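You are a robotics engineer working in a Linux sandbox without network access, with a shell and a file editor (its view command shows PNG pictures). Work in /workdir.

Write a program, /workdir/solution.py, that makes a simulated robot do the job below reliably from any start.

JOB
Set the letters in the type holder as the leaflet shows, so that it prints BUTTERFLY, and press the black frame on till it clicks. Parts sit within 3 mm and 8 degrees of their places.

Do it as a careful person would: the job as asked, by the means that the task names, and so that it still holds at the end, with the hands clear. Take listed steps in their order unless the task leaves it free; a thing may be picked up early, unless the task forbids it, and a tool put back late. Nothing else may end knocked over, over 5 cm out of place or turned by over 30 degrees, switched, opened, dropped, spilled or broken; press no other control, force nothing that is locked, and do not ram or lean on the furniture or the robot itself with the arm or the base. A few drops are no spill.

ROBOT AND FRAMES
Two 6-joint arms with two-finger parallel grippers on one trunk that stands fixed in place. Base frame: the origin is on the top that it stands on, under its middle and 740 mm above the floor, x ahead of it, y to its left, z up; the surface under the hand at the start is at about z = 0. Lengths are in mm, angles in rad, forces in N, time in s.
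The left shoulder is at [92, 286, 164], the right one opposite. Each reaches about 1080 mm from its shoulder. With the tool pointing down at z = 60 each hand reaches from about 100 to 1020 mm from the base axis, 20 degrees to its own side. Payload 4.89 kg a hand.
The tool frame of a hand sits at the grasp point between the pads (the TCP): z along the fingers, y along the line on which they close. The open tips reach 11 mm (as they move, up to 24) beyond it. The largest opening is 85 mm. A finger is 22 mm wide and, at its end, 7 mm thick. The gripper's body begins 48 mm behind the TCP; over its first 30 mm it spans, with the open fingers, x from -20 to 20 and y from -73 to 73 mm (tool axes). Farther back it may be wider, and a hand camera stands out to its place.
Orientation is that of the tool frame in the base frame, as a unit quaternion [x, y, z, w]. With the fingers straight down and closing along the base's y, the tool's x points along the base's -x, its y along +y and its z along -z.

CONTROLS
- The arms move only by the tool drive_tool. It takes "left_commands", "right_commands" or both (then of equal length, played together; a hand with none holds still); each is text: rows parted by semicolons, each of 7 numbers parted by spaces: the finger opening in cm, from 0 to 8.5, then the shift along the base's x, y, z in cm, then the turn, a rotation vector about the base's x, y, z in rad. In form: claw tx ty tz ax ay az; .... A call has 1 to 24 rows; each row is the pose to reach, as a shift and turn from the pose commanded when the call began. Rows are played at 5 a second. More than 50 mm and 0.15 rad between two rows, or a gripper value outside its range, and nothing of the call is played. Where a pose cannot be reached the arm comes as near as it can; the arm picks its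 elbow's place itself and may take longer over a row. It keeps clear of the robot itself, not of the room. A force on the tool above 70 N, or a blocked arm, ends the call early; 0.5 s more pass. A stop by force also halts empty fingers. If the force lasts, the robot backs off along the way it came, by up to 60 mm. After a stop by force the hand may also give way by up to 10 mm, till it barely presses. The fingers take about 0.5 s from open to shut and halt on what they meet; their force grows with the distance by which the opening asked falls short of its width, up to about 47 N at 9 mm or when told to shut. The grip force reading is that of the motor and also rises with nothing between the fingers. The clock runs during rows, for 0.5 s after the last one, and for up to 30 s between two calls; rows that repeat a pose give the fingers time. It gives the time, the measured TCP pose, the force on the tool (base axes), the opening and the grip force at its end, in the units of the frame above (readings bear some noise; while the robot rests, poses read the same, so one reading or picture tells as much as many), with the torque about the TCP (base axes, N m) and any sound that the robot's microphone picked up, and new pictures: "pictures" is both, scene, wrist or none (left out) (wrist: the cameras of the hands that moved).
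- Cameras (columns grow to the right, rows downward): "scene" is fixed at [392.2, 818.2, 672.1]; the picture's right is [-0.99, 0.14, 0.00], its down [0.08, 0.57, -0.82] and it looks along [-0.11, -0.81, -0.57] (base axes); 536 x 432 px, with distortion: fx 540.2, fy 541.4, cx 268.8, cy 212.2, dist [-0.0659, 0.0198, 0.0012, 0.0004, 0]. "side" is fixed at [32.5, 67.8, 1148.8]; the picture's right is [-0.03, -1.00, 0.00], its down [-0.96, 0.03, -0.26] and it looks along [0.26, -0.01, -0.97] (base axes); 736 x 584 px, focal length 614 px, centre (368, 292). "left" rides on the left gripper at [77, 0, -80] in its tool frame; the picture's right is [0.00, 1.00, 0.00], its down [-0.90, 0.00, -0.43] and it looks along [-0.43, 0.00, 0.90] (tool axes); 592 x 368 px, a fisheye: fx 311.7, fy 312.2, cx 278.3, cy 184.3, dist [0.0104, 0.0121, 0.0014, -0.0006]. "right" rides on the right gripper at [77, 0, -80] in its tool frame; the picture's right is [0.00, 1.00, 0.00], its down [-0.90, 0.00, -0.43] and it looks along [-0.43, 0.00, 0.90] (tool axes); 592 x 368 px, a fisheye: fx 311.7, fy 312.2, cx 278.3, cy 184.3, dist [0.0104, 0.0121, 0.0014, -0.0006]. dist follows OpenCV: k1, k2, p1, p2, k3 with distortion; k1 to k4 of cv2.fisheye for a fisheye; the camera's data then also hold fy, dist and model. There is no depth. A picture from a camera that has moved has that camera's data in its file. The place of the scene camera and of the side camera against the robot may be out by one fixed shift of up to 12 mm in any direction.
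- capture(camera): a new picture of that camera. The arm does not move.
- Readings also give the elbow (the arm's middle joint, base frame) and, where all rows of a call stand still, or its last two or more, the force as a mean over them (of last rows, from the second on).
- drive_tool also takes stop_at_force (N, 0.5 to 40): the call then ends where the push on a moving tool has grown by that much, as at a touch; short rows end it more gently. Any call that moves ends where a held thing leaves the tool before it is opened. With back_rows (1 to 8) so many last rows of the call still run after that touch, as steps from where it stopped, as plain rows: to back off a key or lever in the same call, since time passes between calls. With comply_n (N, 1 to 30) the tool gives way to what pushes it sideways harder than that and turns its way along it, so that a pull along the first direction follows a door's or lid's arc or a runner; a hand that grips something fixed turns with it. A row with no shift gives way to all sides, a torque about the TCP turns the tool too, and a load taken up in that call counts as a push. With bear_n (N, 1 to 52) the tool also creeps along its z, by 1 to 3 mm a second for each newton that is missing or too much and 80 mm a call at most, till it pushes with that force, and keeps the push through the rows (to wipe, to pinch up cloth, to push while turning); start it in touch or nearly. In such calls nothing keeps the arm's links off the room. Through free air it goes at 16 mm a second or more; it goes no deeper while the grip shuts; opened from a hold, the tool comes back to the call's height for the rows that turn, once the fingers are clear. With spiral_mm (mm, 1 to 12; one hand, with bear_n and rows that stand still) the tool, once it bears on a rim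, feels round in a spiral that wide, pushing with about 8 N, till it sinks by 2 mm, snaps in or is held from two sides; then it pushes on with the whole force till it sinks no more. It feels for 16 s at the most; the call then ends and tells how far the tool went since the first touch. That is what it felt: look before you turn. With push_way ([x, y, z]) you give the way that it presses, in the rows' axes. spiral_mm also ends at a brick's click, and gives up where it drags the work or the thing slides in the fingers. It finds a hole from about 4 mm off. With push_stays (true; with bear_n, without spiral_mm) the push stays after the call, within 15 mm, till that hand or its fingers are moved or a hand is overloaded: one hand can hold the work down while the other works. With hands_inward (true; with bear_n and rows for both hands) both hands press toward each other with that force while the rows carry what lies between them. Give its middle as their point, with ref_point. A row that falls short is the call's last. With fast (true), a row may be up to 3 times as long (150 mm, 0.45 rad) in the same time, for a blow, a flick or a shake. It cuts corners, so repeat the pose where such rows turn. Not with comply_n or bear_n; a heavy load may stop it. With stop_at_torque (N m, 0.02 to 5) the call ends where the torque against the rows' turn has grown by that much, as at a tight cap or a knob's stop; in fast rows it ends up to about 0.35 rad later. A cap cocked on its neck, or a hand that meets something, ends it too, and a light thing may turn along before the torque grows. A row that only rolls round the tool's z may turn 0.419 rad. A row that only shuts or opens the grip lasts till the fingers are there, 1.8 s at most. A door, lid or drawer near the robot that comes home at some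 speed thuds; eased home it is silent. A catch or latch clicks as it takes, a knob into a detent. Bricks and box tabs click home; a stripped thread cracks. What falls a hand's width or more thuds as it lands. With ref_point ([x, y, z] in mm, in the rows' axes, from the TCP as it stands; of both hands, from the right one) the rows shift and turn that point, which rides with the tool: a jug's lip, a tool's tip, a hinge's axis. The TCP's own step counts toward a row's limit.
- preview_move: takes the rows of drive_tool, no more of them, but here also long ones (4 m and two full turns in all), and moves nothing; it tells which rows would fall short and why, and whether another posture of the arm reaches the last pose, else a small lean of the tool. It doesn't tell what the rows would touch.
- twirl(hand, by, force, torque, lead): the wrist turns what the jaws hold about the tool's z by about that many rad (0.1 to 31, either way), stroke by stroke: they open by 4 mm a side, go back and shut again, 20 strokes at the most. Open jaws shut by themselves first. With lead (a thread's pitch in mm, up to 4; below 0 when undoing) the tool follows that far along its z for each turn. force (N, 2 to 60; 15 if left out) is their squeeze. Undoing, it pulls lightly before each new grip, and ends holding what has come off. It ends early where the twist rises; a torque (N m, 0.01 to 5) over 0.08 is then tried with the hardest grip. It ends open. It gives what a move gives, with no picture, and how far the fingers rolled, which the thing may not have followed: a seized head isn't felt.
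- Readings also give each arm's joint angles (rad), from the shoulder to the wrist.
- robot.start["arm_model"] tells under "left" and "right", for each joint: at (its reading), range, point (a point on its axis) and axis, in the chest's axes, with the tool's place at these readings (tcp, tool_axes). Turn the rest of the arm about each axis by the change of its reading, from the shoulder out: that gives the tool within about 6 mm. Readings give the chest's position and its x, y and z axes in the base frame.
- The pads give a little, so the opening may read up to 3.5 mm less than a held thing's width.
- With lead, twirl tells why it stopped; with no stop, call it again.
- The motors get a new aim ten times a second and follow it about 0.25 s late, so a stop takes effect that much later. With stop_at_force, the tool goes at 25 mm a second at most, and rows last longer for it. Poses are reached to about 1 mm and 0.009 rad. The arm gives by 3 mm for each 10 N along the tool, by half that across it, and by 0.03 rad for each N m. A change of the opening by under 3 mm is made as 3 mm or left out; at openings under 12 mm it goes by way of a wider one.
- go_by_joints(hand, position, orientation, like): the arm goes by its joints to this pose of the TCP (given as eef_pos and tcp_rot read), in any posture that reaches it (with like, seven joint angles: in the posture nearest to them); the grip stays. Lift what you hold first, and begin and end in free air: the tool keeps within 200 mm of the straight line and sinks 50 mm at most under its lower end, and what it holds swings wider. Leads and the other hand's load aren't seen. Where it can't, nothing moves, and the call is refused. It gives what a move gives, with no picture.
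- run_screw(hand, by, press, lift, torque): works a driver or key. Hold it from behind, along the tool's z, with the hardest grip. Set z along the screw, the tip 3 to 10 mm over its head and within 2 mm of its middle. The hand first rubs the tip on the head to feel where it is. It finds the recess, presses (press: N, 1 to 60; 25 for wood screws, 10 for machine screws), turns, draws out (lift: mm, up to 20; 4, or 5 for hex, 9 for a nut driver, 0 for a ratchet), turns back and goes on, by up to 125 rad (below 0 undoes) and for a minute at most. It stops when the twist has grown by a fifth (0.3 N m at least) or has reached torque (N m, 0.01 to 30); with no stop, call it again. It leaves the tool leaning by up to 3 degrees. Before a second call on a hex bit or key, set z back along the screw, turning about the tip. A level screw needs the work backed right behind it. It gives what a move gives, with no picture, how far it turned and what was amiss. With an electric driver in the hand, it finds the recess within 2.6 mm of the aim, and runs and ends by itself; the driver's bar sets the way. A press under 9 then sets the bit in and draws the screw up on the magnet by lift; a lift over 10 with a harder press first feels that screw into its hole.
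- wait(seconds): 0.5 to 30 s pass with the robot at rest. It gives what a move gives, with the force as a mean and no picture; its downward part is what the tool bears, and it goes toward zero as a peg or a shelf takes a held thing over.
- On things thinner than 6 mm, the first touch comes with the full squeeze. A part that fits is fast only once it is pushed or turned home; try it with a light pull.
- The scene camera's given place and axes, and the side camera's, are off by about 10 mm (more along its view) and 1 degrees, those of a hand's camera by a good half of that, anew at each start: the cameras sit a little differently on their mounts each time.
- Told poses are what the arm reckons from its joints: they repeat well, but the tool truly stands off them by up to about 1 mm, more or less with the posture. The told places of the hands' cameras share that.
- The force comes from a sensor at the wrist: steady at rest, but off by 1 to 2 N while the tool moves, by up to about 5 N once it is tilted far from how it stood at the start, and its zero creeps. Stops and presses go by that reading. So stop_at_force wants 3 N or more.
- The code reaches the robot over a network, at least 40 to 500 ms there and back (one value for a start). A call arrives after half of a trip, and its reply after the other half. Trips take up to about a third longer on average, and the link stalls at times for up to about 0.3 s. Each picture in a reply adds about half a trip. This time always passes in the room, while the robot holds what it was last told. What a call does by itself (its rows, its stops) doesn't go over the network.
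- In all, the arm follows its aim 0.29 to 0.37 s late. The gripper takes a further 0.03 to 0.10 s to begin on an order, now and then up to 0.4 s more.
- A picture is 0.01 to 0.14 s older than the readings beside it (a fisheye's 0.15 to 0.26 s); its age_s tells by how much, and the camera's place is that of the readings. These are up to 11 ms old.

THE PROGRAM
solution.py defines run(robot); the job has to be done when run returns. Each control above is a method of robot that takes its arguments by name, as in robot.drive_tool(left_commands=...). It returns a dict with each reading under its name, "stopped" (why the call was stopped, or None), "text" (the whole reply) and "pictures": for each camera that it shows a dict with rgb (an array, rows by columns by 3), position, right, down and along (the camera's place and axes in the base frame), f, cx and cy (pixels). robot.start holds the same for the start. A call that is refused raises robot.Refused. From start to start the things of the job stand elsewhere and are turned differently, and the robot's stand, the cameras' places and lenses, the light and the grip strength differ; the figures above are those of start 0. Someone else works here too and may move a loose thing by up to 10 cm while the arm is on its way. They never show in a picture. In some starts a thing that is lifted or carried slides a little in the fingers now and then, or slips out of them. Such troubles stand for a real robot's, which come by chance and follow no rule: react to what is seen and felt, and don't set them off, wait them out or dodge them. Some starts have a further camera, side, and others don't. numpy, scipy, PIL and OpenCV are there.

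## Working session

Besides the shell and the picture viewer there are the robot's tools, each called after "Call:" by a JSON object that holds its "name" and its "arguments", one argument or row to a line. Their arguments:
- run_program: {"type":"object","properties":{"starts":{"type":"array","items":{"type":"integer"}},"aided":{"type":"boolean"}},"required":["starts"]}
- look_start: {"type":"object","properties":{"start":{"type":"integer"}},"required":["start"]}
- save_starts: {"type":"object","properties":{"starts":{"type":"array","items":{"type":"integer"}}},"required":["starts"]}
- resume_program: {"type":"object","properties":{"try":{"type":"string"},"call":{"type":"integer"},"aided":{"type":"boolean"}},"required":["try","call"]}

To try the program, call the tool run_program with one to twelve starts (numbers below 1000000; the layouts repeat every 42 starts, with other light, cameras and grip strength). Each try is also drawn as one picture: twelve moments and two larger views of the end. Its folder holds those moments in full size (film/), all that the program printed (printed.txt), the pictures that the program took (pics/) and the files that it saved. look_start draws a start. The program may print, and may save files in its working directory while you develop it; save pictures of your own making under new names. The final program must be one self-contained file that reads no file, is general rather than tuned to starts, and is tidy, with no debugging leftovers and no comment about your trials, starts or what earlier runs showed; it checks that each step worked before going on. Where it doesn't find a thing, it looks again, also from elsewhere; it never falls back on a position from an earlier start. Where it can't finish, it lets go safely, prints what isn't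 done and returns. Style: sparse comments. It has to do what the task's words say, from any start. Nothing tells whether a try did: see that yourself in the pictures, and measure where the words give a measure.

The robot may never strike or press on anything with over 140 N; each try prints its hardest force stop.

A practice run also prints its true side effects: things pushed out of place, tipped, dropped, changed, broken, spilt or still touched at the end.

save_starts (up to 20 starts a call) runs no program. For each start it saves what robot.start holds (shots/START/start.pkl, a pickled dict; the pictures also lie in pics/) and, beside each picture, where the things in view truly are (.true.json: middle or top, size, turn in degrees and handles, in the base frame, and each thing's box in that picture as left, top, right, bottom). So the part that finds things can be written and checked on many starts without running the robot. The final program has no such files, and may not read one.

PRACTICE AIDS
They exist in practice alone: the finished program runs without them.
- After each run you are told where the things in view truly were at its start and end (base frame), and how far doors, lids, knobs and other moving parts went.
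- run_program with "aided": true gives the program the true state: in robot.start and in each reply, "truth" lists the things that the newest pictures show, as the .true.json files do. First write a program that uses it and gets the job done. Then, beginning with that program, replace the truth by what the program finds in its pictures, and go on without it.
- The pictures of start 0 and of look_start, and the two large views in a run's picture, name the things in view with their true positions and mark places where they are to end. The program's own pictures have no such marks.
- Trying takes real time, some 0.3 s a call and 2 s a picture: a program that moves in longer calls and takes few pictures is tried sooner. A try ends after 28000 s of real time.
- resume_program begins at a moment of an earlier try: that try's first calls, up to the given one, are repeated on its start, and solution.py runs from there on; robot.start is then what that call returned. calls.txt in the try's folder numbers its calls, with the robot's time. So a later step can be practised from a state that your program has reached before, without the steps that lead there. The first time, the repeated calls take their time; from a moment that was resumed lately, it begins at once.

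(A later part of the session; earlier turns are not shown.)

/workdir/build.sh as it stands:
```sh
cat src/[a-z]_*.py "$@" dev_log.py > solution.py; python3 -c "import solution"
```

```bash
cd /workdir && bash build.sh && wc -l solution.py src/*.py && ls
```

```text
  1906 solution.py
   161 src/a_geom.py
   162 src/b_arm.py
   146 src/c_view.py
    75 src/d_shapes.py
   163 src/e_cell.py
   186 src/f_grasp.py
   107 src/g_fit.py
   203 src/i_stamps.py
   317 src/j_scene.py
   338 src/k_job.py
  3764 total
build.sh
dev.py
dev_log.py
ed.py
exp1.py
exp2.py
exp3.py
exp4.py
exp5.py
exp_base.py
fing.py
kin0.py
m1.py
mont.py
nn.sh
odd.sh
p1.py
p2.py
p3.py
p4.py
par.sh
pics
room.py
runs
shots
solution.py
src
src_020
start0
t1.py
t10.py
t11.py
t12.py
t13.py
t14.py
t15.py
t16.py
t17.py
t18.py
t19.py
t2.py
t20.py
t21.py
t22.py
t23.py
t24.py
t25.py
t3.py
t4.py
t5.py
t6.py
t7.py
t8.py
t9.py
t_plan.py
tr.py
tr2.py
v
vis0.py
x_frame.py
x_prev.py
```

```bash
cd /workdir && cat src/a_geom.py src/b_arm.py src/c_view.py
```

```text
"""Set the stamps of BUTTERFLY in the type holder and press the black frame on.

Everything is found with the hand cameras, by fitting edge models of the things
to pictures. Lengths are in mm, angles in rad, poses are 4 x 4 matrices.
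"""
import functools
import heapq
import itertools

import cv2
import numpy as np
from numpy.linalg import inv, norm
from scipy.optimize import least_squares
from scipy.spatial.transform import Rotation

WORD = 'BUTTERFLY'
X, Y, Z = np.eye(3)


class Trouble(Exception):
    """A step did not work."""


class NoWay(Trouble):
    """The arm cannot get there."""


class Lost(Trouble):
    """A thing is not where it should be."""

    def __init__(self, where):
        super().__init__('a thing is not where it should be')
        self.where = where


# ---------------------------------------------------------------- geometry

def dot(a, b):
    return (a * b).sum(-1)


def unit(v):
    return v / norm(v, axis=-1, keepdims=True)


def rot(v):
    v = np.array(v, float)
    return Rotation.from_rotvec(v.reshape(-1, 3)).as_matrix().reshape(v.shape + (3,))


def rotvec(R):
    return Rotation.from_matrix(R.reshape(-1, 3, 3)).as_rotvec().reshape(R.shape[:-1])


def pose(p=(0, 0, 0), R=np.eye(3)):
    p, R = np.asarray(p, float), np.asarray(R, float)
    T = np.zeros(np.broadcast_shapes(p.shape[:-1], R.shape[:-2]) + (4, 4))
    T[..., :3, :3], T[..., :3, 3], T[..., 3, 3] = R, p, 1
    return T


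def turn(axis, angle):
    return pose(R=rot(np.multiply.outer(angle, axis)))


def twist(v):
    return pose(v[:3], rot(v[3:]))


def place(T):
    return T[..., :3, 3]


def yaw(T):
    return np.arctan2(T[1, 0], T[0, 0])


def apply(T, points):
    return np.asarray(points) @ np.swapaxes(T[..., :3, :3], -1, -2) + (place(T) if T.ndim == 2 else place(T)[..., None, :])


def offset(a, b):
    """Shift and turn, in base axes, that lead from pose a to pose b."""
    return np.concatenate([place(b) - place(a), rotvec(b[..., :3, :3] @ a[:3, :3].T)], -1)


def displaced(T, step):
    return pose(place(T) + step[..., :3], rot(step[..., 3:]) @ T[:3, :3])


def line(a, b, spacing=8):
    step = offset(a, b)
    count = int(max(norm(step[:3]) / spacing, norm(step[3:]) / 0.025)) + 1
    return displaced(a, np.outer(np.arange(1, count + 1) / count, step))


def grid(*axes):
    return np.stack(np.meshgrid(*axes, indexing='ij'), -1).reshape(-1, len(axes)).astype(float)


def segment_distance(a, b, c, d):
    u, v, w = b - a, d - c, a - c
    uu, uv, vv, uw, vw = dot(u, u), dot(u, v), dot(v, v), dot(u, w), dot(v, w)
    s = np.clip((uv * vw - vv * uw) / (uu * vv - uv * uv + 1e-6), 0, 1)
    t = np.clip((uv * s + vw) / vv, 0, 1)
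    s = np.clip((uv * t - uw) / uu, 0, 1)
    return norm(w + s[..., None] * u - t[..., None] * v, axis=-1)


class Boxes:
    """A set of oriented boxes."""

    def __init__(self, poses=np.zeros((0, 4, 4)), halves=np.zeros((0, 3))):
        self.poses, self.halves = poses, halves

    @classmethod
    def spanning(cls, *spans):
        """Each span is (x0, x1, y0, y1, z0, z1)."""
        spans = np.array(spans, float).reshape(-1, 3, 2)
        return cls(pose(spans.mean(2)), abs(spans[..., 1] - spans[..., 0]) / 2)

    def __add__(self, other):
        return Boxes(np.concatenate([self.poses, other.poses]), np.concatenate([self.halves, other.halves]))

    def at(self, T):
        return Boxes(T @ self.poses, self.halves)

    def grown(self, by):
        return Boxes(self.poses, self.halves + by)

    def local(self, points):
        return np.einsum('...bi,bij->...bj', points[..., None, :] - place(self.poses), self.poses[:, :3, :3])

    def distance(self, points):
        """From each point to the nearest box; below zero inside."""
        beyond = abs(self.local(points)) - self.halves
        return (norm(np.maximum(beyond, 0), axis=-1) + np.minimum(beyond.max(-1), 0)).min(-1, initial=1e3)

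    def hide(self, points, eye):
        start = self.local(points)
        way = self.local(eye) - start + 1e-9
        t0, t1 = (-self.halves - start) / way, (self.halves - start) / way
        enter, leave = np.minimum(t0, t1).max(-1), np.maximum(t0, t1).min(-1)
        return (np.maximum(enter, 0) < np.minimum(leave, 1)).any(-1)

    def gap_to(self, other, poses, most=40):
        """Lower bound of the distance to the other boxes, with these carried to each of the poses."""
        mine = poses[:, None] @ self.poses
        size = norm(self.halves, axis=1)
        least = np.full(mine.shape[:2], float(most))
        for local, half in zip(inv(other.poses), other.halves):
            near = (abs(apply(local, place(mine))) - half).max(-1) < size + most
            if near.any():
                T, halves = local @ mine[near], self.halves[near.nonzero()[1]]
                R, p = T[:, :3, :3], place(T)
                theirs = abs(p) - half - dot(abs(R), halves[:, None])
                own = abs((R * p[..., None]).sum(-2)) - halves - half @ abs(R)
                least[near] = np.minimum(least[near], np.maximum(theirs, own).max(-1))
        return least.min(-1, initial=most)


# ---------------------------------------------------------------- the arms

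DOWN = pose(R=np.diag([-1, 1, -1]))
MOUNT = pose([77, 0, -80], np.column_stack([Y, unit(np.array([-.9026, 0, -.4305])), unit(np.array([-.4305, 0, .9026]))]))
MOUNT_SLACK = np.array([5, 5, 9, 0.01, 0.01, 0.01])
JOINT_LOW = np.array([-2.6, -1.5, 0.3, -1.0, 0.35, -2.95])
JOINT_HIGH = np.array([2.6, 1.85, 2.74, 4.6, 2.8, 2.95])
POLE = [(0 * Z, 30 * Z, 62), (20 * X + 80 * Z, -90 * X + 80 * Z, 42), (-30 * X + 60 * Z, -300 * X + 900 * Z, 63)]
WIDE = 85


def fingertip(gap):
    """How far the fingers reach beyond the TCP."""
    return np.interp(gap, [18, 42, 60, 85], [24.2, 22.1, 18.9, 11])


def hand_boxes(gap, fingers_only=False):
    """Fingers, body and camera in the tool frame."""
    tip, inner = fingertip(gap), gap / 2
    spans = []
    for side in (-1, 1):
        spans += [(-11, 11, side * inner, side * (inner + 7.5), tip - 12, tip),
                  (-11, 11, side * inner, side * (inner + 13.5), tip - 45, tip - 12),
                  (-17, 17, side * inner, side * min(inner + 42, 74), -50, tip - 45)]
    if not fingers_only:
        spans += [(-20, 20, -64 - gap / 9, 64 + gap / 9, -95, -48), (-40, 40, -42, 42, -165, -92),
                  (62, 101, -17, 17, -119, -79), (-59, -39, -20, 20, -125, -83)]
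    return Boxes.spanning(*spans)


class Arm:
    def __init__(self, robot, side):
        self.robot, self.side = robot, side
        self.sign = 1 if side == 'right' else -1
        self.shoulder = np.array([60, -420 * self.sign, 164.])
        self.mount, self.sounds = pose(), ''
        self.read(robot.start)
        self.aim = self.tcp
        self.opening = WIDE

    def read(self, reply):
        def value(name):
            return np.array(reply[f'{self.side}_{name}'], float)
        self.tcp = pose(value('eef_pos'), Rotation.from_quat(value('tcp_rot')).as_matrix())
        self.joints = np.delete(value('joint angles'), 2)
        self.gap, self.force = float(value('finger_gap')), value('force')
        self.reply = reply
        self.sounds += str(reply.get('heard', ''))

    def plane(self, azimuth):
        """Radial and sideways axes of the arm's plane."""
        c, s = np.cos(azimuth), self.sign * np.sin(azimuth)
        return np.stack([c, s, 0 * c], -1), self.sign * np.stack([-s, c, 0 * c], -1)

    def chain(self, joints):
        """Tool poses, and the links as capsules: those of the upper arm, and those from the forearm on."""
        radial, side = self.plane(joints[..., 0])
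        q = np.moveaxis(joints, -1, 0)[..., None]
        upper, fore, wrist = (np.sin(t) * radial + np.cos(t) * Z for t in (q[1], q[1] + q[2], q[1] + q[2] - q[3] + np.pi / 2))
        z = np.cos(q[4]) * side + np.sin(q[4]) * np.cross(self.sign * side, wrist)
        x = -wrist * np.cos(q[5]) - self.sign * np.cross(z, wrist) * np.sin(q[5])
        y = np.cross(z, x)
        base = self.shoulder + 0 * side
        elbow = base + 425 * upper
        w1 = elbow + 392 * fore
        w2 = w1 + 134 * side
        tcp = w2 + 100 * wrist + 242.2 * z
        trunk = [(base - 150 * Z, base - 140 * Z, 95), (base - 100 * Z, base + 13 * Z, 97),
                 (base + 38 * side, base + 137 * side, 95), (base + 138 * side, elbow + 138 * side, 68),
                 (elbow + 20 * side, elbow + 150 * side, 75), (elbow + 7 * side, w1 + 7 * side, 52)]
        hand = [(w1 - 13 * side, w2, 42), (w2 - 7 * wrist, w2 + 95 * wrist, 49), (tcp - 262 * z, tcp - 80 * z, 41),
                (tcp - 72 * z - 42 * y, tcp - 72 * z + 42 * y, 21), (tcp - 101 * z + 30 * x, tcp - 101 * z + 80 * x, 14),
                (tcp - 40 * z, tcp + 7 * z, 19)]
        return pose(tcp, np.stack([x, y, z], -1)), trunk, hand

    def solve(self, T):
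        """Joint angles with the elbow up; nan where there are none."""
        x, z = T[..., :3, 0], T[..., :3, 2]
        centre = place(T) - 242.2 * z - self.shoulder
        with np.errstate(invalid='ignore', divide='ignore'):
            q0 = self.sign * np.arctan2(centre[..., 1], centre[..., 0]) - np.arcsin(134 / norm(centre[..., :2], axis=-1))
            radial, side = self.plane(q0)
            q4 = np.arccos(dot(z, side))
            wrist = np.cross(z, self.sign * side) / np.sin(q4)[..., None]
            out, up = dot(centre - 100 * wrist, radial), (centre - 100 * wrist)[..., 2]
            q2 = np.arccos((out ** 2 + up ** 2 - 425 ** 2 - 392 ** 2) / (2 * 425 * 392))
            q1 = np.arctan2(out, up) - np.arctan2(392 * np.sin(q2), 425 + 392 * np.cos(q2))
            q3 = q1 + q2 + np.pi - (np.arctan2(dot(wrist, radial), wrist[..., 2]) + np.pi / 2) % (2 * np.pi)
            q5 = np.arctan2(-self.sign * dot(x, np.cross(z, wrist)), -dot(x, wrist))
        return np.stack([q0, q1, q2, q3, q4, q5], -1)

    def links(self, joints=None):
        _, trunk, hand = self.chain(self.joints if joints is None else joints)
        return trunk + hand

    def freedom(self, joints, others):
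        """Room, in mm, to the joints' ends, the arm's own links and the other capsules."""
        _, trunk, hand = self.chain(joints)
        pairs = itertools.chain(itertools.product(trunk[:4], hand[1:]), itertools.product(trunk[5:], hand[3:]),
                                itertools.product(others, trunk[3:] + hand))
        room = 200 * np.minimum(joints - JOINT_LOW, JOINT_HIGH - joints).min(-1)
        for (a, b, r), (c, d, s) in pairs:
            room = np.minimum(room, segment_distance(a, b, c, d) - r - s)
        return np.nan_to_num(room, nan=-1e3)

    def rows(self, steps, opening):
        text = ';'.join('%.2f %.4f %.4f %.4f %.5f %.5f %.5f' % (opening / 10, *step[:3] / 10, *step[3:]) for step in steps)
        return {f'{self.side}_commands': text}

    def drive(self, steps, opening=None, **options):
        """One call; the steps lead from the commanded pose. Tells why it was stopped, if it was."""
        self.opening = self.opening if opening is None else opening
        self.read(self.robot.drive_tool(**self.rows(steps, self.opening), **options))
        self.aim = displaced(self.aim, steps[-1])
        miss = offset(self.aim, self.tcp)
        slack = np.repeat([0.9, 0.008], 3)
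        if norm(miss[:3]) > 3 or norm(miss[3:]) > 0.03:
            slack = 0.5 * slack * (abs(miss) < slack)
        self.aim = displaced(self.aim, miss - np.clip(miss, -slack, slack))
        return self.reply['stopped']

    def follow(self, path, opening=None, hold=0, stride=46, **options):
        """Run along closely spaced poses in as few rows as are allowed."""
        while len(path):
            steps, picked, last = offset(self.aim, path), [], np.zeros(6)
            for i, step in enumerate(steps):
                ahead = steps[min(i + 1, len(steps) - 1)] - last
                if i == len(steps) - 1 or norm(ahead[:3]) > stride or norm(ahead[3:]) > 0.145:
                    picked.append(step)
                    last = step
                    if len(picked) == 24 - hold or norm(step[3:]) > 2.7:
                        break
            end, path = path[i], path[i + 1:]
            extra = {k: v for k, v in options.items() if k != 'pictures' or not len(path)}
            stopped = self.drive(picked + [last] * (0 if len(path) else hold), opening, **extra)
            if stopped or norm(offset(end, self.tcp)[:3]) > 4 or norm(offset(end, self.tcp)[3:]) > 0.04:
                return stopped or 'fell short'
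        return None

    def slide(self, goal, opening=None, **options):
        return self.follow(line(self.aim, goal, options.get('stride', 32) / 4), opening, **options)

    def withdraw(self, shift, **options):
        """Move away from what the hand touches; losing that touch may end a call early."""
        goal = pose(shift) @ self.aim
        return self.slide(goal, **options) and self.slide(goal, **options)

    def grip(self, opening):
        self.drive(np.zeros((3, 6)), opening)

    def confirms(self, paths):
        """Whether the robot itself finds these paths within reach."""
        total = sum(len(path) for path in paths)
        counts = [1 + (24 - len(paths)) * len(path) // total for path in paths]
        some = [path[np.linspace(len(path) - 1, 0, count, endpoint=False).astype(int)[::-1]] for path, count in zip(paths, counts)]
        steps = offset(self.aim, np.concatenate(some))
        for before, step in zip(steps[:-1], steps[1:]):
            if dot(before[3:], step[3:]) < -4:
                step[3:] -= 2 * np.pi * unit(step[3:])
        return 'fall short' not in self.robot.preview_move(**self.rows(steps, self.opening))['text']


# ---------------------------------------------------------------- pictures

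BINS = 12


def sample(image, uv):
    flat = uv.reshape(-1, 2).astype(np.float32)
    padded = np.resize(flat, (-(-max(len(flat), 1) // 1024), 1024, 2))
    values = cv2.remap(image, padded, None, cv2.INTER_CUBIC, borderMode=cv2.BORDER_REPLICATE)
    return values.reshape(-1, *image.shape[2:])[:len(flat)].reshape(uv.shape[:-1] + image.shape[2:])


def blur(image, sigma):
    return cv2.GaussianBlur(image, (0, 0), sigma)


def disc(radius):
    return cv2.getStructuringElement(cv2.MORPH_ELLIPSE, (2 * radius + 1, 2 * radius + 1))


class View:
    """A picture of a hand camera, with the capsules of the robot's links as they stood."""

    def __init__(self, arm, picture, links):
        self.arm, self.lens, self.links = arm, picture, links
        axes = Rotation.from_matrix(np.column_stack([picture['right'], picture['down'], picture['along']])).as_matrix()
        self.tool = pose(place(arm.tcp), axes @ MOUNT[:3, :3].T)
        self.fingers = hand_boxes(arm.gap, True).at(self.tool)
        self.rgb = picture['rgb']
        self.size = np.array(self.rgb.shape[1::-1])
        self.noise = np.median(norm(np.diff(self.tone, axis=1), axis=2))
        self.known = np.full(self.rgb.shape[:2], np.nan, np.float32)
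        self.focal, self.centre = np.array([picture['f'], picture['fy']]), np.array([picture['cx'], picture['cy']])

    @property
    def camera(self):
        return self.tool @ MOUNT @ self.arm.mount

    @property
    def eye(self):
        return place(self.camera)

    @property
    def tone(self):
        return self.filtered()[0]

    def bend(self, angle):
        return angle * np.polyval([*self.lens['dist'][::-1], 1], angle ** 2)

    def pixels(self, local):
        radius = norm(local[..., :2], axis=-1, keepdims=True) + 1e-9
        return self.centre + self.focal * local[..., :2] / radius * self.bend(np.arctan2(radius, local[..., 2:]))

    def project(self, points):
        camera = self.camera
        return self.pixels((points - place(camera)) @ camera[:3, :3])

    def rays(self, uv):
        flat = (uv - self.centre) / self.focal
        radius = norm(flat, axis=-1, keepdims=True) + 1e-9
        angles = np.linspace(0, 1.5, 300)
        angle = np.interp(radius, self.bend(angles), angles)
        return np.concatenate([flat / radius * np.sin(angle), np.cos(angle)], -1) @ self.camera[:3, :3].T

    def ground(self, uv, height):
        """Where the rays of these pixels meet a level."""
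        rays = self.rays(uv)
        return self.eye + rays * (height - self.eye[2]) / np.minimum(rays[..., 2:], -0.05)

    def shows(self, points, boxes=Boxes(), margin=4):
        """Whether the points are in the picture, and behind neither the robot nor the boxes."""
        uv, eye = self.project(points), self.eye
        seen = ((uv > margin) & (uv < self.size - 1 - margin)).all(-1)
        seen[seen] = ~(self.fingers.grown(1) + boxes).hide(points[seen], eye)
        for a, b, radius in self.links:
            seen[seen] = segment_distance(a, b, eye, points[seen]) > radius - 12
        return seen

    @functools.lru_cache(maxsize=48)
    def filtered(self):
        """Tones with even noise; the strength, from 0 to 1, and the direction of sharp edges."""
        tone = blur(np.sqrt(self.rgb.astype(np.float32) + 8), 0.6)
        dy, dx = np.gradient(blur(tone, 0.6), axis=(0, 1))
        xx, xy, yy = (blur(dot(a, b), 0.7) for a, b in ((dx, dx), (dx, dy), (dy, dy)))
        slope = np.sqrt(np.hypot(xx - yy, 2 * xy))
        sharp = slope - 0.8 * cv2.morphologyEx(slope, cv2.MORPH_OPEN, disc(4))
        sharp = np.maximum(sharp - 1.5 * np.median(sharp), 0)
        ridge = np.clip(4 * slope / (cv2.dilate(slope, disc(1)) + 1e-6) - 3, 0, 1)
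        return tone, ridge * sharp / (sharp + 0.12), np.arctan2(2 * xy, xx - yy) / 2

    def discount(self, points, directions):
        """Let these edges, which are explained, speak for nothing else."""
        for a, b in self.project(points[:, None] + directions[:, None] * [[-5], [5]]):
            cv2.line(self.known, a.round().astype(int), b.round().astype(int), np.arctan2(*(b - a) * [1, -1]), 4)
        View.evidence.cache_clear()

    def is_known(self, uv, normals):
        u, v = uv.round().astype(int).T
        return np.cos(2 * (np.arctan2(normals[:, 1], normals[:, 0]) - self.known[v, u])) > 0.6

    def fresh_edges(self):
        _, strength, direction = self.filtered()
        return strength * ~(np.cos(2 * (direction - self.known)) > 0.3), direction

    def evidence(self, reach):
        """For each direction of an edge's normal, how much speaks for such an edge within reach of each pixel."""
        strength, direction = self.fresh_edges()
        maps = np.array([strength * np.maximum(np.cos(2 * (direction - i * np.pi / BINS)), 0) ** 3 for i in range(BINS)])
        maps = np.array([blur(cv2.dilate(m, disc(reach - 1)), 0.4 * reach + 0.3) for m in maps])
        return np.pad(maps - 0.7 * maps.mean(0), ((0, 0), (1, 1), (1, 1)))

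    def clutter(self, points, radius):
        """How many edges of differing directions lie within so many mm of each point."""
        strength, direction = self.fresh_edges()
        sums = cv2.integral(np.maximum(strength - 0.2, 0)[..., None] * np.dstack([direction * 0 + 1, np.cos(2 * direction), np.sin(2 * direction)]))
        uv, half = self.project(points), radius * self.focal / norm(points - self.eye, axis=1, keepdims=True)
        (u0, v0), (u1, v1) = (np.clip(uv + side * half + 1, 0, self.size).astype(int).T for side in (-1, 1))
        inside = sums[v1, u1] - sums[v0, u1] - sums[v1, u0] + sums[v0, u0]
        return (inside[:, 0] - norm(inside[:, 1:], axis=1)) / half[:, 0]

    def chroma(self, points):
        """Logarithms of red and of blue over green."""
        logs = np.log(sample(self.tone, self.project(points)))
        return 2 * (logs[:, ::2] - logs[:, 1:2])

    def trace(self, points, directions):
        """Pixels of edge points and the edges' normals, which point to their right."""
        uv = self.project(points)
        along = unit(self.project(points + 0.1 * directions) - uv + 1e-9)
        return uv, along[..., ::-1] * [-1, 1]

    def find_edges(self, uv, normals, colours, reach):
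        """Distance along each normal to the edge nearby, and its contrast."""
        steps = np.arange(-reach - 1, reach + 1.01, 0.25)
        across, along = uv[:, None] + steps[:, None] * normals[:, None], normals[:, None, ::-1] * [1, -1]
        profiles = (sample(self.tone, across - 0.7 * along) + sample(self.tone, across + 0.7 * along)) / 2
        change, steps = profiles[:, 4:] - profiles[:, :-4], steps[2:-2]
        slope = np.where(colours.any(1)[:, None], dot(change, colours[:, None]), norm(change, axis=2))
        before, here, after = slope[:, :-2], slope[:, 1:-1], slope[:, 2:]
        peaks = np.where((here >= before) & (here > after), np.maximum(here, 0), 0)
        pick = np.arange(len(uv)), np.argmax(np.sqrt(peaks) * np.exp(-0.5 * (steps[1:-1] / reach) ** 2), 1)
        shift = (before - after)[pick] / np.minimum((before - 2 * here + after)[pick], -1e-6) / 8
        return steps[1:-1][pick[1]] + np.clip(shift, -0.25, 0.25), peaks[pick]
```

```bash
cd /workdir && cat src/d_shapes.py src/e_cell.py src/f_grasp.py
```

```text
# ---------------------------------------------------------------- models of the things

PITCH = 17.2
HOLDER_TOP, POCKET_FLOOR, BOARD_TOP, FRAME_REST = 32, 21.7, 8, 17
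HALF_HEIGHT = 15.5
ANY, BRASS, WOOD, DARK = (0, 0, 0), (0.5, 0.85, 0), (0.7, 0, -0.7), (0.58, 0.58, 0.58)


def edge(a, b, spacing, colour=ANY):
    """Points along an edge: place, direction, and the change of colour from its left to its right."""
    a, b = np.array(a, float), np.array(b, float)
    count = max(2, round(norm(b - a) / spacing))
    share = 0.06 + 0.88 * (np.arange(count) + 0.5) / count
    return np.hstack([a + np.outer(share, b - a), np.tile([*unit(b - a), *colour], (count, 1))])


def outline(x, y, z, spacing, colour=ANY, middle=0):
    """A level rectangle; the ends of a long one get more points."""
    corners = np.array([(-x, -y, z), (x, -y, z), (x, y, z), (-x, y, z)]) + middle * X
    return np.vstack([edge(corners[i - 1], corners[i], spacing / (1 + 2 * (x > 3 * y and i % 2 == 0)), colour) for i in range(4)])


def uprights(x, y, low, high, spacing):
    return np.vstack([edge((a, b, low), (a, b, high), spacing) for a, b in grid([-x, x], [-y, y])])


class Shape:
    def __init__(self, edges, boxes):
        self.edges, self.boxes = np.vstack([np.zeros((0, 9)), *edges]), boxes


def pocket_x(index):
    return (4 - index) * PITCH


# A stamp's z points to its rubber face, its y to the top of its letter; the origin is its middle.
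STAMP = Shape([outline(7, 11.95, -15.2, 4), outline(7, 11.95, -6.5, 4), uprights(6.9, 11.9, -15.5, -6.5, 4),
               uprights(6.85, 8.9, -6.5, 13, 4), outline(6.7, 8.6, 14.2, 3)],
              Boxes.spanning((-7, 7, -12, 12, -15.5, -6.5), (-6.8, 6.8, -8.7, 8.7, -6.5, 14.2)))
HOLDER = Shape([outline(83.95, 23.3, HOLDER_TOP, 6)] + [outline(7.7, 12.85, 30.9, 5, BRASS, pocket_x(i)) for i in range(9)],
               Boxes.spanning((-85, 85, -28, 28, 0, 20), (-84, 84, -23.2, 23.2, 20, 31)))
BOARD = Shape([outline(124.5, 114.5, BOARD_TOP, 7, WOOD)], Boxes.spanning((-130, 130, -120, 120, 0, BOARD_TOP)))
BOARD_RIM = Shape([BOARD.edges, outline(130, 120, BOARD_TOP, 7), outline(130, 120, 0, 7)], BOARD.boxes)
FRAME = Shape([outline(83.9, 20.9, 7.85, 4), outline(76.6, 10, 7.85, 4), outline(83.9, 20.8, 0, 5)],
              Boxes.spanning((-84, 84, -21, -10, 0, 7.9), (-84, 84, 10, 21, 0, 7.9),
                             (-84, -76.5, -10, 10, 0, 7.9), (76.5, 84, -10, 10, 0, 7.9)))
LEAFLET = Shape([edge((0, 210, 0), (0, -210, 0), 8), edge((0, -210, 0), (50, -210, 100), 8), edge((50, 210, 100), (0, 210, 0), 8)],
                Boxes.spanning((0, 300, -210, 210, -3, 297)).at(turn(Y, 0.464)))
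TABLE_END = edge((0, -200, 0), (0, 200, 0), 5)
WALL = Shape([TABLE_END], Boxes.spanning((5, 300, -1500, 1500, 0, 1200)))
SHELF = Shape([TABLE_END], Boxes.spanning((5, 600, -1500, 1500, 0, 280), (15, 600, -1500, -110, 0, 1200)))
ACROSS, HALF_TURN = turn(Z, -np.pi / 2), turn(Z, np.pi)


LEVEL = np.array([30, 30, 0.1, 0.001, 0.001, 0.5])
NEARLY_LEVEL = np.array([30, 30, 1, 0.004, 0.004, 0.5])
LOOSE = np.array([30, 30, 3, 0.15, 0.15, 0.5])
ANYHOW = np.array([30, 30, 12, 0.1, 0.1, 0.5])
HELD = np.array([2, 2, 1, 0.04, 0.04, 0.02])


class Thing:
    def __init__(self, shape, T=pose(), slack=LEVEL):
        self.shape, self.pose, self.expected, self.slack = shape, T, T, slack
        self.failed = set()

    @property
    def boxes(self):
        return self.shape.boxes.at(self.pose)

    @property
    def middle(self):
        return place(self.pose)


# ---------------------------------------------------------------- moving among the things

TABLE = Boxes.spanning((-900, 900, -900, 900, -100, 0))
TRANSIT_GAP, SELF_GAP, LEAST_SELF_GAP = 18, 32, 12
BEARINGS = (0.7, 1.4, 0, -0.5)


def parked(bearing=BEARINGS[0]):
    """Joint angles of an arm that stands up out of the way."""
    return np.array([bearing, -0.05, 0.55, 0.5, np.pi / 2, 0])


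class Cell:
    """Both arms and what they must keep clear of. One arm works while the other is parked."""

    def __init__(self, robot):
        self.left, self.right = self.arms = Arm(robot, 'left'), Arm(robot, 'right')
        self.things, self.holder, self.unseen = [], None, np.zeros((0, 3))
        self.load = Boxes()

    def other(self, arm):
        return self.left if arm is self.right else self.right

    def obstacles(self, but=()):
        return sum((thing.boxes for thing in self.things if thing not in but), TABLE)

    def support(self, points):
        """Height of the table or the board under each point."""
        boards = sum((thing.boxes for thing in self.things if thing.shape is BOARD), Boxes())
        return BOARD_TOP * (boards.distance(points * [1, 1, 0] + Z) < 0)

    def is_parked(self, arm):
        return abs(arm.joints - parked())[1:5].max() < 0.05

    def freedom(self, arm, poses, idle=None):
        """The arm's room to the robot itself. The other arm has the joint angles idle, or else stays as it is."""
        return arm.freedom(arm.solve(poses), POLE + self.other(arm).links(idle))

    def strain(self, arm, poses, idle):
        """A cost for coming close to the robot itself."""
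        return np.maximum(0, SELF_GAP - self.freedom(arm, poses, idle)) / 16

    def clearance(self, arm, poses, opening, but=(), idle=None):
        """At each pose, the arm's room to the things and to the robot itself."""
        gap, freedom = np.full(len(poses), -1e3), self.freedom(arm, poses, idle)
        free = freedom > -25
        if free.any():
            obstacles = self.obstacles(but)
            gap[free] = (hand_boxes(opening) + self.load).gap_to(obstacles, poses[free])
            _, trunk, hand = arm.chain(arm.solve(poses[free]))
            for a, b, radius in trunk[4:5] + hand[:2]:
                gap[free] = np.minimum(gap[free], obstacles.distance(np.stack([a, b])).min(0) - radius - 10)
        return np.stack([gap, freedom], -1)

    def room(self, arm, poses, opening, but=(), idle=None):
        """The arm's room to the things at each pose; far below zero where it cannot go."""
        gap, freedom = self.clearance(arm, poses, opening, but, idle).T
        return np.where(freedom > LEAST_SELF_GAP, gap, -1e3)

    def leg(self, arm, a, b, opening, need):
        """A clear path between two sets of joint angles: straight if it can be, else as the joints go."""
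        ends = place(arm.chain(np.array([a, b]))[0])
        count = int(max(norm(ends[1] - ends[0]) / 7, abs(b - a).sum() / 0.03)) + 2
        share = np.linspace(0, 1, count)[:, None]
        swung = arm.chain(a + share * (b - a))[0]
        for path in pose(ends[0] + share * (ends[1] - ends[0]), swung[:, :3, :3]), swung:
            if abs(np.diff(arm.solve(path), axis=0)).max() < 0.12:
                if (self.clearance(arm, path[1:-1:2], opening) >= need).all():
                    return path[1:]
        return None

    def route(self, arm, goal, opening, margin):
        """The quickest chain of clear paths to the goal, by way of raised poses."""
        ends = np.array([arm.aim, goal])
        raised = [pose(height * Z) @ end for end in ends for height in (50, 150)]
        raised += [end @ pose(-90 * Z) for end in ends]
        hubs = pose(grid([300, 440], [-420 * arm.sign, -200 * arm.sign, 40 * arm.sign], [220, 360]), DOWN[:3, :3])
        nodes = arm.solve(np.concatenate([ends, raised, hubs]))
        nodes[-len(hubs):, 5] = nodes[:2, 5].mean()
        poses = arm.chain(nodes)[0]
        need = np.minimum(self.clearance(arm, poses, opening) - [1, 3], [TRANSIT_GAP, margin])
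        usable = [i for i in range(len(nodes)) if i < 2 or (need[i] >= [TRANSIT_GAP, need[:2, 1].min()]).all()]
        time = np.maximum(norm(place(poses)[:, None] - place(poses), axis=-1) / 230, abs(nodes[:, None] - nodes).max(-1) / 0.7)
        reached, queue = {0: []}, [(time[0, i] + time[i, 1] + 0.3 * (i != 1), time[0, i], 0, i) for i in usable[1:]]
        heapq.heapify(queue)
        while queue and 1 not in reached and need[1].min() > -4:
            _, spent, a, b = heapq.heappop(queue)
            path = None if b in reached else self.leg(arm, nodes[a], nodes[b], opening, np.minimum(need[a], need[b]))
            if path is not None:
                reached[b] = reached[a] + [path]
                for c in usable:
                    if c not in reached:
                        total = spent + 0.3 + time[b, c]
                        heapq.heappush(queue, (total + time[c, 1] + 0.3 * (c != 1), total, b, c))
        return reached.get(1)

    def passable(self, arm, paths):
        return self.freedom(arm, np.concatenate(paths)).min() > SELF_GAP + 10 or arm.confirms(paths)

    def travel(self, arm, goal, opening=None, onward=(), **options):
        """Take the hand to a pose through free air, provided that it can go on from there along the onward paths."""
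        opening = arm.opening if opening is None else opening
        for margin in SELF_GAP, 2 * SELF_GAP, 0:
            legs = self.route(arm, goal, max(opening, arm.gap), margin)
            if legs and self.passable(arm, [*legs, *onward]):
                stopped = None
                for path in legs:
                    stopped = stopped or arm.follow(path, opening, **(options if path is legs[-1] else {}))
                if not stopped:
                    return
                if stopped != 'fell short':
                    raise Trouble(stopped)
        raise NoWay('no clear way for the arm')

    def rise(self, arm, height=120):
        if place(arm.aim)[2] < height:
            arm.withdraw((height - place(arm.aim)[2]) * Z)

    def park(self, arm, joints):
        if abs(arm.joints - joints)[:5].max() > 0.05:
            self.travel(arm, arm.chain(np.append(joints[:5], np.clip(arm.joints[5], -1.5, 1.5)))[0])

    def snap(self, arm):
        """The picture that came with the arm's last reply, or a new one."""
        pictures = arm.reply.get('pictures') or {}
        if arm.side not in pictures:
            pictures = arm.robot.capture(camera=arm.side)['pictures']
        return View(arm, pictures[arm.side], POLE + arm.links()[:5] + self.other(arm).links())

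    def look(self, point, distance, towards=Z, within=2, arms=None, right=None):
        """Take a picture of a point from within an angle of the given side; None where no arm can."""
        leans = np.array([(0, 0, 0)] + [lean * np.array([np.cos(t), np.sin(t), 0]) for lean in (0.25, 0.5, 0.75, 1)
                                        for t in np.arange(12) * np.pi / 6])
        leans = leans[rot(leans)[:, :, 2] @ unit(towards) > np.cos(within)]
        sights = (pose(point, rot(leans))[:, None] @ DOWN @ turn(Z, np.arange(12) * np.pi / 6)).reshape(-1, 4, 4)
        variants = [(1, 0, 0), (1.3, 0, 1.5), (1.1, 0.5, 1.2), (1.1, -0.5, 1.2)]
        cameras = np.concatenate([sights @ pose(-far * distance * Z) @ turn(Y, aside) @ turn(X, -0.13) for far, aside, _ in variants])
        poses, eyes = cameras @ inv(MOUNT), place(cameras)
        wish = 9 * np.arccos(np.clip(unit(eyes - point) @ unit(towards), -1, 1)) + np.repeat(np.array(variants)[:, 2], len(sights))
        if right is not None:
            wish += 9 * (1 - cameras[:, :3, 0] @ right)
        options = []
        for arm in arms or self.arms:
            joints, opening = arm.solve(poses), self.sight_opening(arm)
            cost = wish + abs(joints - arm.joints).max(-1) + norm(place(poses) - place(arm.tcp), axis=-1) / 300
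            cost += 2 * (not self.is_parked(self.other(arm))) + 2 * self.strain(arm, poses, parked())
            fine = self.room(arm, poses, opening, idle=parked()) > TRANSIT_GAP
            for a, b, radius in POLE + arm.chain(joints)[1] + self.other(arm).links(parked()):
                fine &= segment_distance(a, b, eyes, point + 0 * eyes) > radius - 15
            options += [(cost[i], i, arm.sign, arm) for i in np.flatnonzero(fine)]
        for _, i, _, arm in sorted(options)[:4]:
            self.park(self.other(arm), parked())
            try:
                self.travel(arm, poses[i], self.sight_opening(arm), hold=2, pictures='wrist')
                return self.snap(arm)
            except NoWay:
                continue
        return None

    def sight_opening(self, arm):
        return arm.opening if len(self.load.poses) else WIDE


# ---------------------------------------------------------------- ways to hold things

# The hold for setting a stamp: from above, clear of the letter before it, the camera over the empty pockets.
SETTING_GRIP = pose([-3, 0, 21.5]) @ DOWN
FRAME_GRIPS = np.array([pose(24 * Z), pose(24 * Z) @ HALF_TURN]) @ DOWN
RAIL_GRIPS = (pose(grid([0], [-15.5, 15.5], [2.5]))[:, None] @ FRAME_GRIPS).reshape(-1, 4, 4)
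APPROACH, SPARE = 50, 12
# Ways to come in, the surest first: by how much the jaws are askew (they square the stamp as they close), and their spare opening.
ENTRIES = [(0, SPARE), (0, 7), (0.3, 16), (-0.3, 16), (0.55, 22), (-0.55, 22)]


def stamp_grips():
    """Tool poses in the stamp's frame, with the width held, the area under each pad, and a number for each tool direction."""
    grips = []
    foot = Boxes.spanning((-9, 9, -15, 15, -16, -6.5))
    for closing, width, across, depth, face in ((Y, 18, X, Z, grid(np.arange(-6.5, 7), np.arange(-6, 14))),
                                                (X, 14, Y, Z, grid(np.arange(-8.5, 9), np.arange(-6, 14))),
                                                (Z, 31, X, Y, grid(np.arange(-6, 7), np.arange(-8, 9)))):
        centres = grid(np.arange(-16, 17, 2), np.arange(-16, 25, 2)) @ [across, depth]
        for sign, pitch in itertools.product((1, -1), np.arange(36) * np.pi / 18):
            axes = pose(R=np.column_stack([np.cross(sign * closing, -depth), sign * closing, -depth]))
            poses = pose(centres) @ axes @ turn(Y, pitch) @ pose(-15 * Z)
            under = apply(inv(poses), face @ [across, depth])
            area = ((abs(under[..., 0]) < 11) & (abs(under[..., 2] - 6) < 18)).sum(1)
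            fine = (area > 55) & ((hand_boxes(width, True).gap_to(foot, poses) > 1.5) | (width == 31))
            kind = len(grips)
            grips += [(T, width, a, kind) for T, a in zip(poses[fine], area[fine])]
    return [np.array(column) for column in zip(*grips)]


GRIPS, GRIP_WIDTHS, GRIP_AREAS, GRIP_KINDS = stamp_grips()


def tilt(T):
    return np.arccos(np.clip(T[..., 2, 2], -1, 1))


def lean(tools):
    return np.pi - tilt(tools)


def skewed(T, angle):
    return displaced(T, np.array([0, 0, 0, 0, 0, angle]))


class Grasp:
    """How to take a thing, and where to put it down if it cannot go straight to the holder."""

    def __init__(self, arm, bearing, grip, width, entry, away, kind):
        self.arm, self.idle, self.grip, self.width, self.away = arm, parked(bearing), grip, width, away
        self.skew, self.opening = entry[0], width + entry[1]
        self.name = arm.side, bearing, kind, self.skew
        self.stand = self.stand_away = None

    def tool(self, thing):
        return skewed(thing.pose, self.skew) @ self.grip

    def way_in(self, thing):
        return line(pose(self.away) @ self.tool(thing), self.tool(thing))


class Planner:
    def __init__(self, cell):
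        self.cell = cell

    def ways_in(self, arm, idle, tools, opening, but=()):
        """For each tool pose, the shift to a free pose from which it is reached in a line; nan where there is none."""
        ways = np.full((len(tools), 3), np.nan)
        clear = self.cell.room(arm, tools, opening, but, idle) > 1.5
        for away in APPROACH * Z + 0 * place(tools), -APPROACH * tools[:, :3, 2]:
            left = clear & np.isnan(ways[:, 0])
            for share, need in (1, 10), (0.6, 2), (0.3, 2):
                left[left] = self.cell.room(arm, pose(share * away[left]) @ tools[left], opening, but, idle) > need
            left[left] = abs(arm.solve(pose(away[left]) @ tools[left]) - arm.solve(tools[left])).max(-1) < 0.8
            ways[left] = away[left]
        return ways

    def grips(self, stamp, entry):
        """The best grip of each kind that the fingers have room for: poses, widths, kinds and costs."""
        tools = skewed(stamp.pose, entry[0]) @ GRIPS
        gap = np.full(len(tools), -1.)
        for width in set(GRIP_WIDTHS):
            some = (GRIP_WIDTHS == width) & (lean(tools) < 1.2) & (GRIP_AREAS > (140 if width == 31 else 90 * (entry[0] != 0)))
            gap[some] = np.minimum(hand_boxes(width + entry[1], True).gap_to(self.cell.obstacles(), tools[some], 3),
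                                   hand_boxes(width, True).gap_to(self.cell.obstacles([stamp]), tools[some], 3))
        to_base = np.min([norm((place(tools @ pose(7 * Z)) - arm.shoulder)[:, :2], axis=1) for arm in self.cell.arms], 0)
        cost = (250 / np.minimum(GRIP_AREAS, 230) - 0.3 * gap + 0.5 * lean(tools) ** 2 + 0.3 * (GRIP_WIDTHS == 14)
                + 1.5 * (GRIP_WIDTHS == 31) + np.maximum(0, 131 - to_base))
        order = np.flatnonzero(gap > 1.8)
        order = order[np.argsort(cost[order])]
        best = order[np.unique(GRIP_KINDS[order], return_index=True)[1]]
        return GRIPS[best], GRIP_WIDTHS[best], GRIP_KINDS[best], cost[best]

    def spots(self, stamp):
        """Level places with room around them, the handiest first."""
        points = grid(np.arange(150, 520, 20), np.arange(-400, 401, 20), [0])
        corners = self.cell.support(points[:, None] + grid([-32, 32], [-32, 32], [0]))
        points[:, 2] = corners.max(1)
        others = [thing for thing in self.cell.things if thing is not stamp and thing.shape is not BOARD]
        room = sum((thing.boxes for thing in others), Boxes()).distance(points + 15 * Z)
        reach = np.min([norm((points - arm.shoulder)[:, :2], axis=1) for arm in self.cell.arms], 0)
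        cost = (norm(points - stamp.middle, axis=1) / 400 - np.minimum(room, 90) / 40 - np.minimum(reach, 400) / 100
                - 0.4 * (points[:, 2] > 0))
        chosen = []
        for i in np.argsort(cost):
            if len(chosen) < 10 and np.ptp(corners[i]) == 0 and room[i] > 40 and all(norm(points[i] - p) > 50 for p in chosen):
                if (norm(self.cell.unseen - points[i], axis=1) > 35).all():
                    chosen.append(points[i])
        return np.array(chosen).reshape(-1, 3)

    def stands(self, stamp, rests):
        """Poses to put the stamp down in, from which an arm can go on with it, with a cost for each arm."""
        spots = self.spots(stamp)
        stands, costs = [], []
        for rest, onward, width in rests:
            poses = (pose(spots)[:, None] @ turn(Z, np.arange(12) * np.pi / 6) @ rest).reshape(-1, 4, 4)
            able = np.array([np.isfinite(self.ways_in(arm, parked(), poses @ onward, width + SPARE + 8, [stamp])[:, 0])
                             & (self.cell.strain(arm, poses @ onward, parked()) == 0) for arm in self.cell.arms])
            rank = np.repeat(np.arange(len(spots)), 12) * 0.1
            stands.append(poses[able.any(0)])
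            costs.append((rank + ~able)[:, able.any(0)])
        return np.concatenate(stands), dict(zip(self.cell.arms, np.hstack(costs)))

    def options(self, thing, entry, grips, widths, kinds, costs):
        """Those of the grips that an arm can come in for, the cheapest first."""
        near, far = sorted(self.cell.arms, key=lambda arm: arm.sign * thing.middle[1] + 120 * self.cell.is_parked(arm))
        setups = [(near, BEARINGS[0], 0)] + [(far, bearing, 0.4 + 0.1 * i) for i, bearing in enumerate(BEARINGS)]
        options = []
        for (arm, bearing, extra), width in itertools.product(setups, set(widths)):
            some = np.flatnonzero(np.equal(widths, width))
            tools = skewed(thing.pose, entry[0]) @ grips[some]
            ways = self.ways_in(arm, parked(bearing), tools, width + entry[1], [thing])
            total = np.take(costs, some) + extra + self.cell.strain(arm, tools, parked(bearing))
            options += [(cost, Grasp(arm, bearing, grips[i], width, entry, away, kinds[i]))
                        for i, away, cost in zip(some, ways, total) if np.isfinite(away[0])]
        return [grasp for cost, grasp in sorted(options, key=lambda option: option[0]) if grasp.name not in thing.failed]

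    def restagings(self, thing, options, stands, costs):
        """Those of the options that can put the thing down in one of the stands."""
        for grasp in options:
            arm, tools = grasp.arm, stands @ grasp.grip
            some = np.flatnonzero(lean(tools) < 1.15)
            ways = self.ways_in(arm, grasp.idle, tools[some], grasp.width + SPARE, [thing])
            some, ways = some[np.isfinite(ways[:, 0])], ways[np.isfinite(ways[:, 0])]
            if len(some) and grasp.name not in thing.failed:
                swing = abs(arm.solve(tools[some]) - arm.solve(grasp.tool(thing))).max(-1)
                j = np.argmin(costs[arm][some] + 0.3 * swing + 2 * self.cell.strain(arm, tools[some], grasp.idle))
                grasp.stand, grasp.stand_away = stands[some[j]], ways[j]
                yield grasp

    def plans(self, stamp):
        """Straight to the holder if it can be; else stand it up at a free spot; else lay it down at one."""
        if tilt(stamp.pose) < 0.6:
            yield from self.options(stamp, ENTRIES[0], SETTING_GRIP[None], [18], ['setting'], [0])
        stands = functools.cache(lambda i: self.stands(stamp, (STANDING, LYING)[i]))
        for entry in ENTRIES:
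            options = self.options(stamp, entry, *self.grips(stamp, entry))
            for i in [0, 1][::-1 if entry[0] and tilt(stamp.pose) > 0.6 else 1] if options else ():
                yield from self.restagings(stamp, options, *stands(i))

    def frame_plans(self, frame, seat, home):
        """Straight to the holder if it can be; else by one rail back to where it lay."""
        for entry in ENTRIES[:2]:
            for grasp in self.options(frame, entry, FRAME_GRIPS, [42] * 2, [0, 1], [0] * 2):
                if self.cell.strain(grasp.arm, seat[None] @ grasp.grip, grasp.idle) < 1.5:
                    yield grasp
        options = self.options(frame, ENTRIES[1], RAIL_GRIPS, [11] * 4, [2, 3, 4, 5], [0] * 4)
        yield from self.restagings(frame, options, np.array([home, home @ HALF_TURN]), dict.fromkeys(self.cell.arms, np.zeros(2)))


def raising(rest, width):
    """A resting pose of a lying stamp, with a grip that can stand it up."""
    tools = rest @ GRIPS
    fine = ((GRIP_WIDTHS == width) & (abs(lean(tools) - 1) < 0.11) & (lean(GRIPS) < 0.75) & (tools[:, 2, 0] > 0)
            & (hand_boxes(width, True).gap_to(TABLE, tools) > 2))
    return rest, GRIPS[np.argmax(GRIP_AREAS * fine)], width


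UPRIGHT = pose(HALF_HEIGHT * Z)
UPSIDE_DOWN = UPRIGHT @ turn(X, np.pi)
ON_BROAD_SIDE = [pose(7 * Z) @ turn(Y, sign * np.pi / 2) for sign in (1, -1)]
ON_NARROW_SIDE = [pose(10.9 * Z) @ turn(X, sign * 1.72) for sign in (1, -1)]
STANDING = [(UPRIGHT, SETTING_GRIP, 18)]
LYING = [raising(rest, 18) for rest in ON_BROAD_SIDE] + [raising(rest, 14) for rest in ON_NARROW_SIDE]
```

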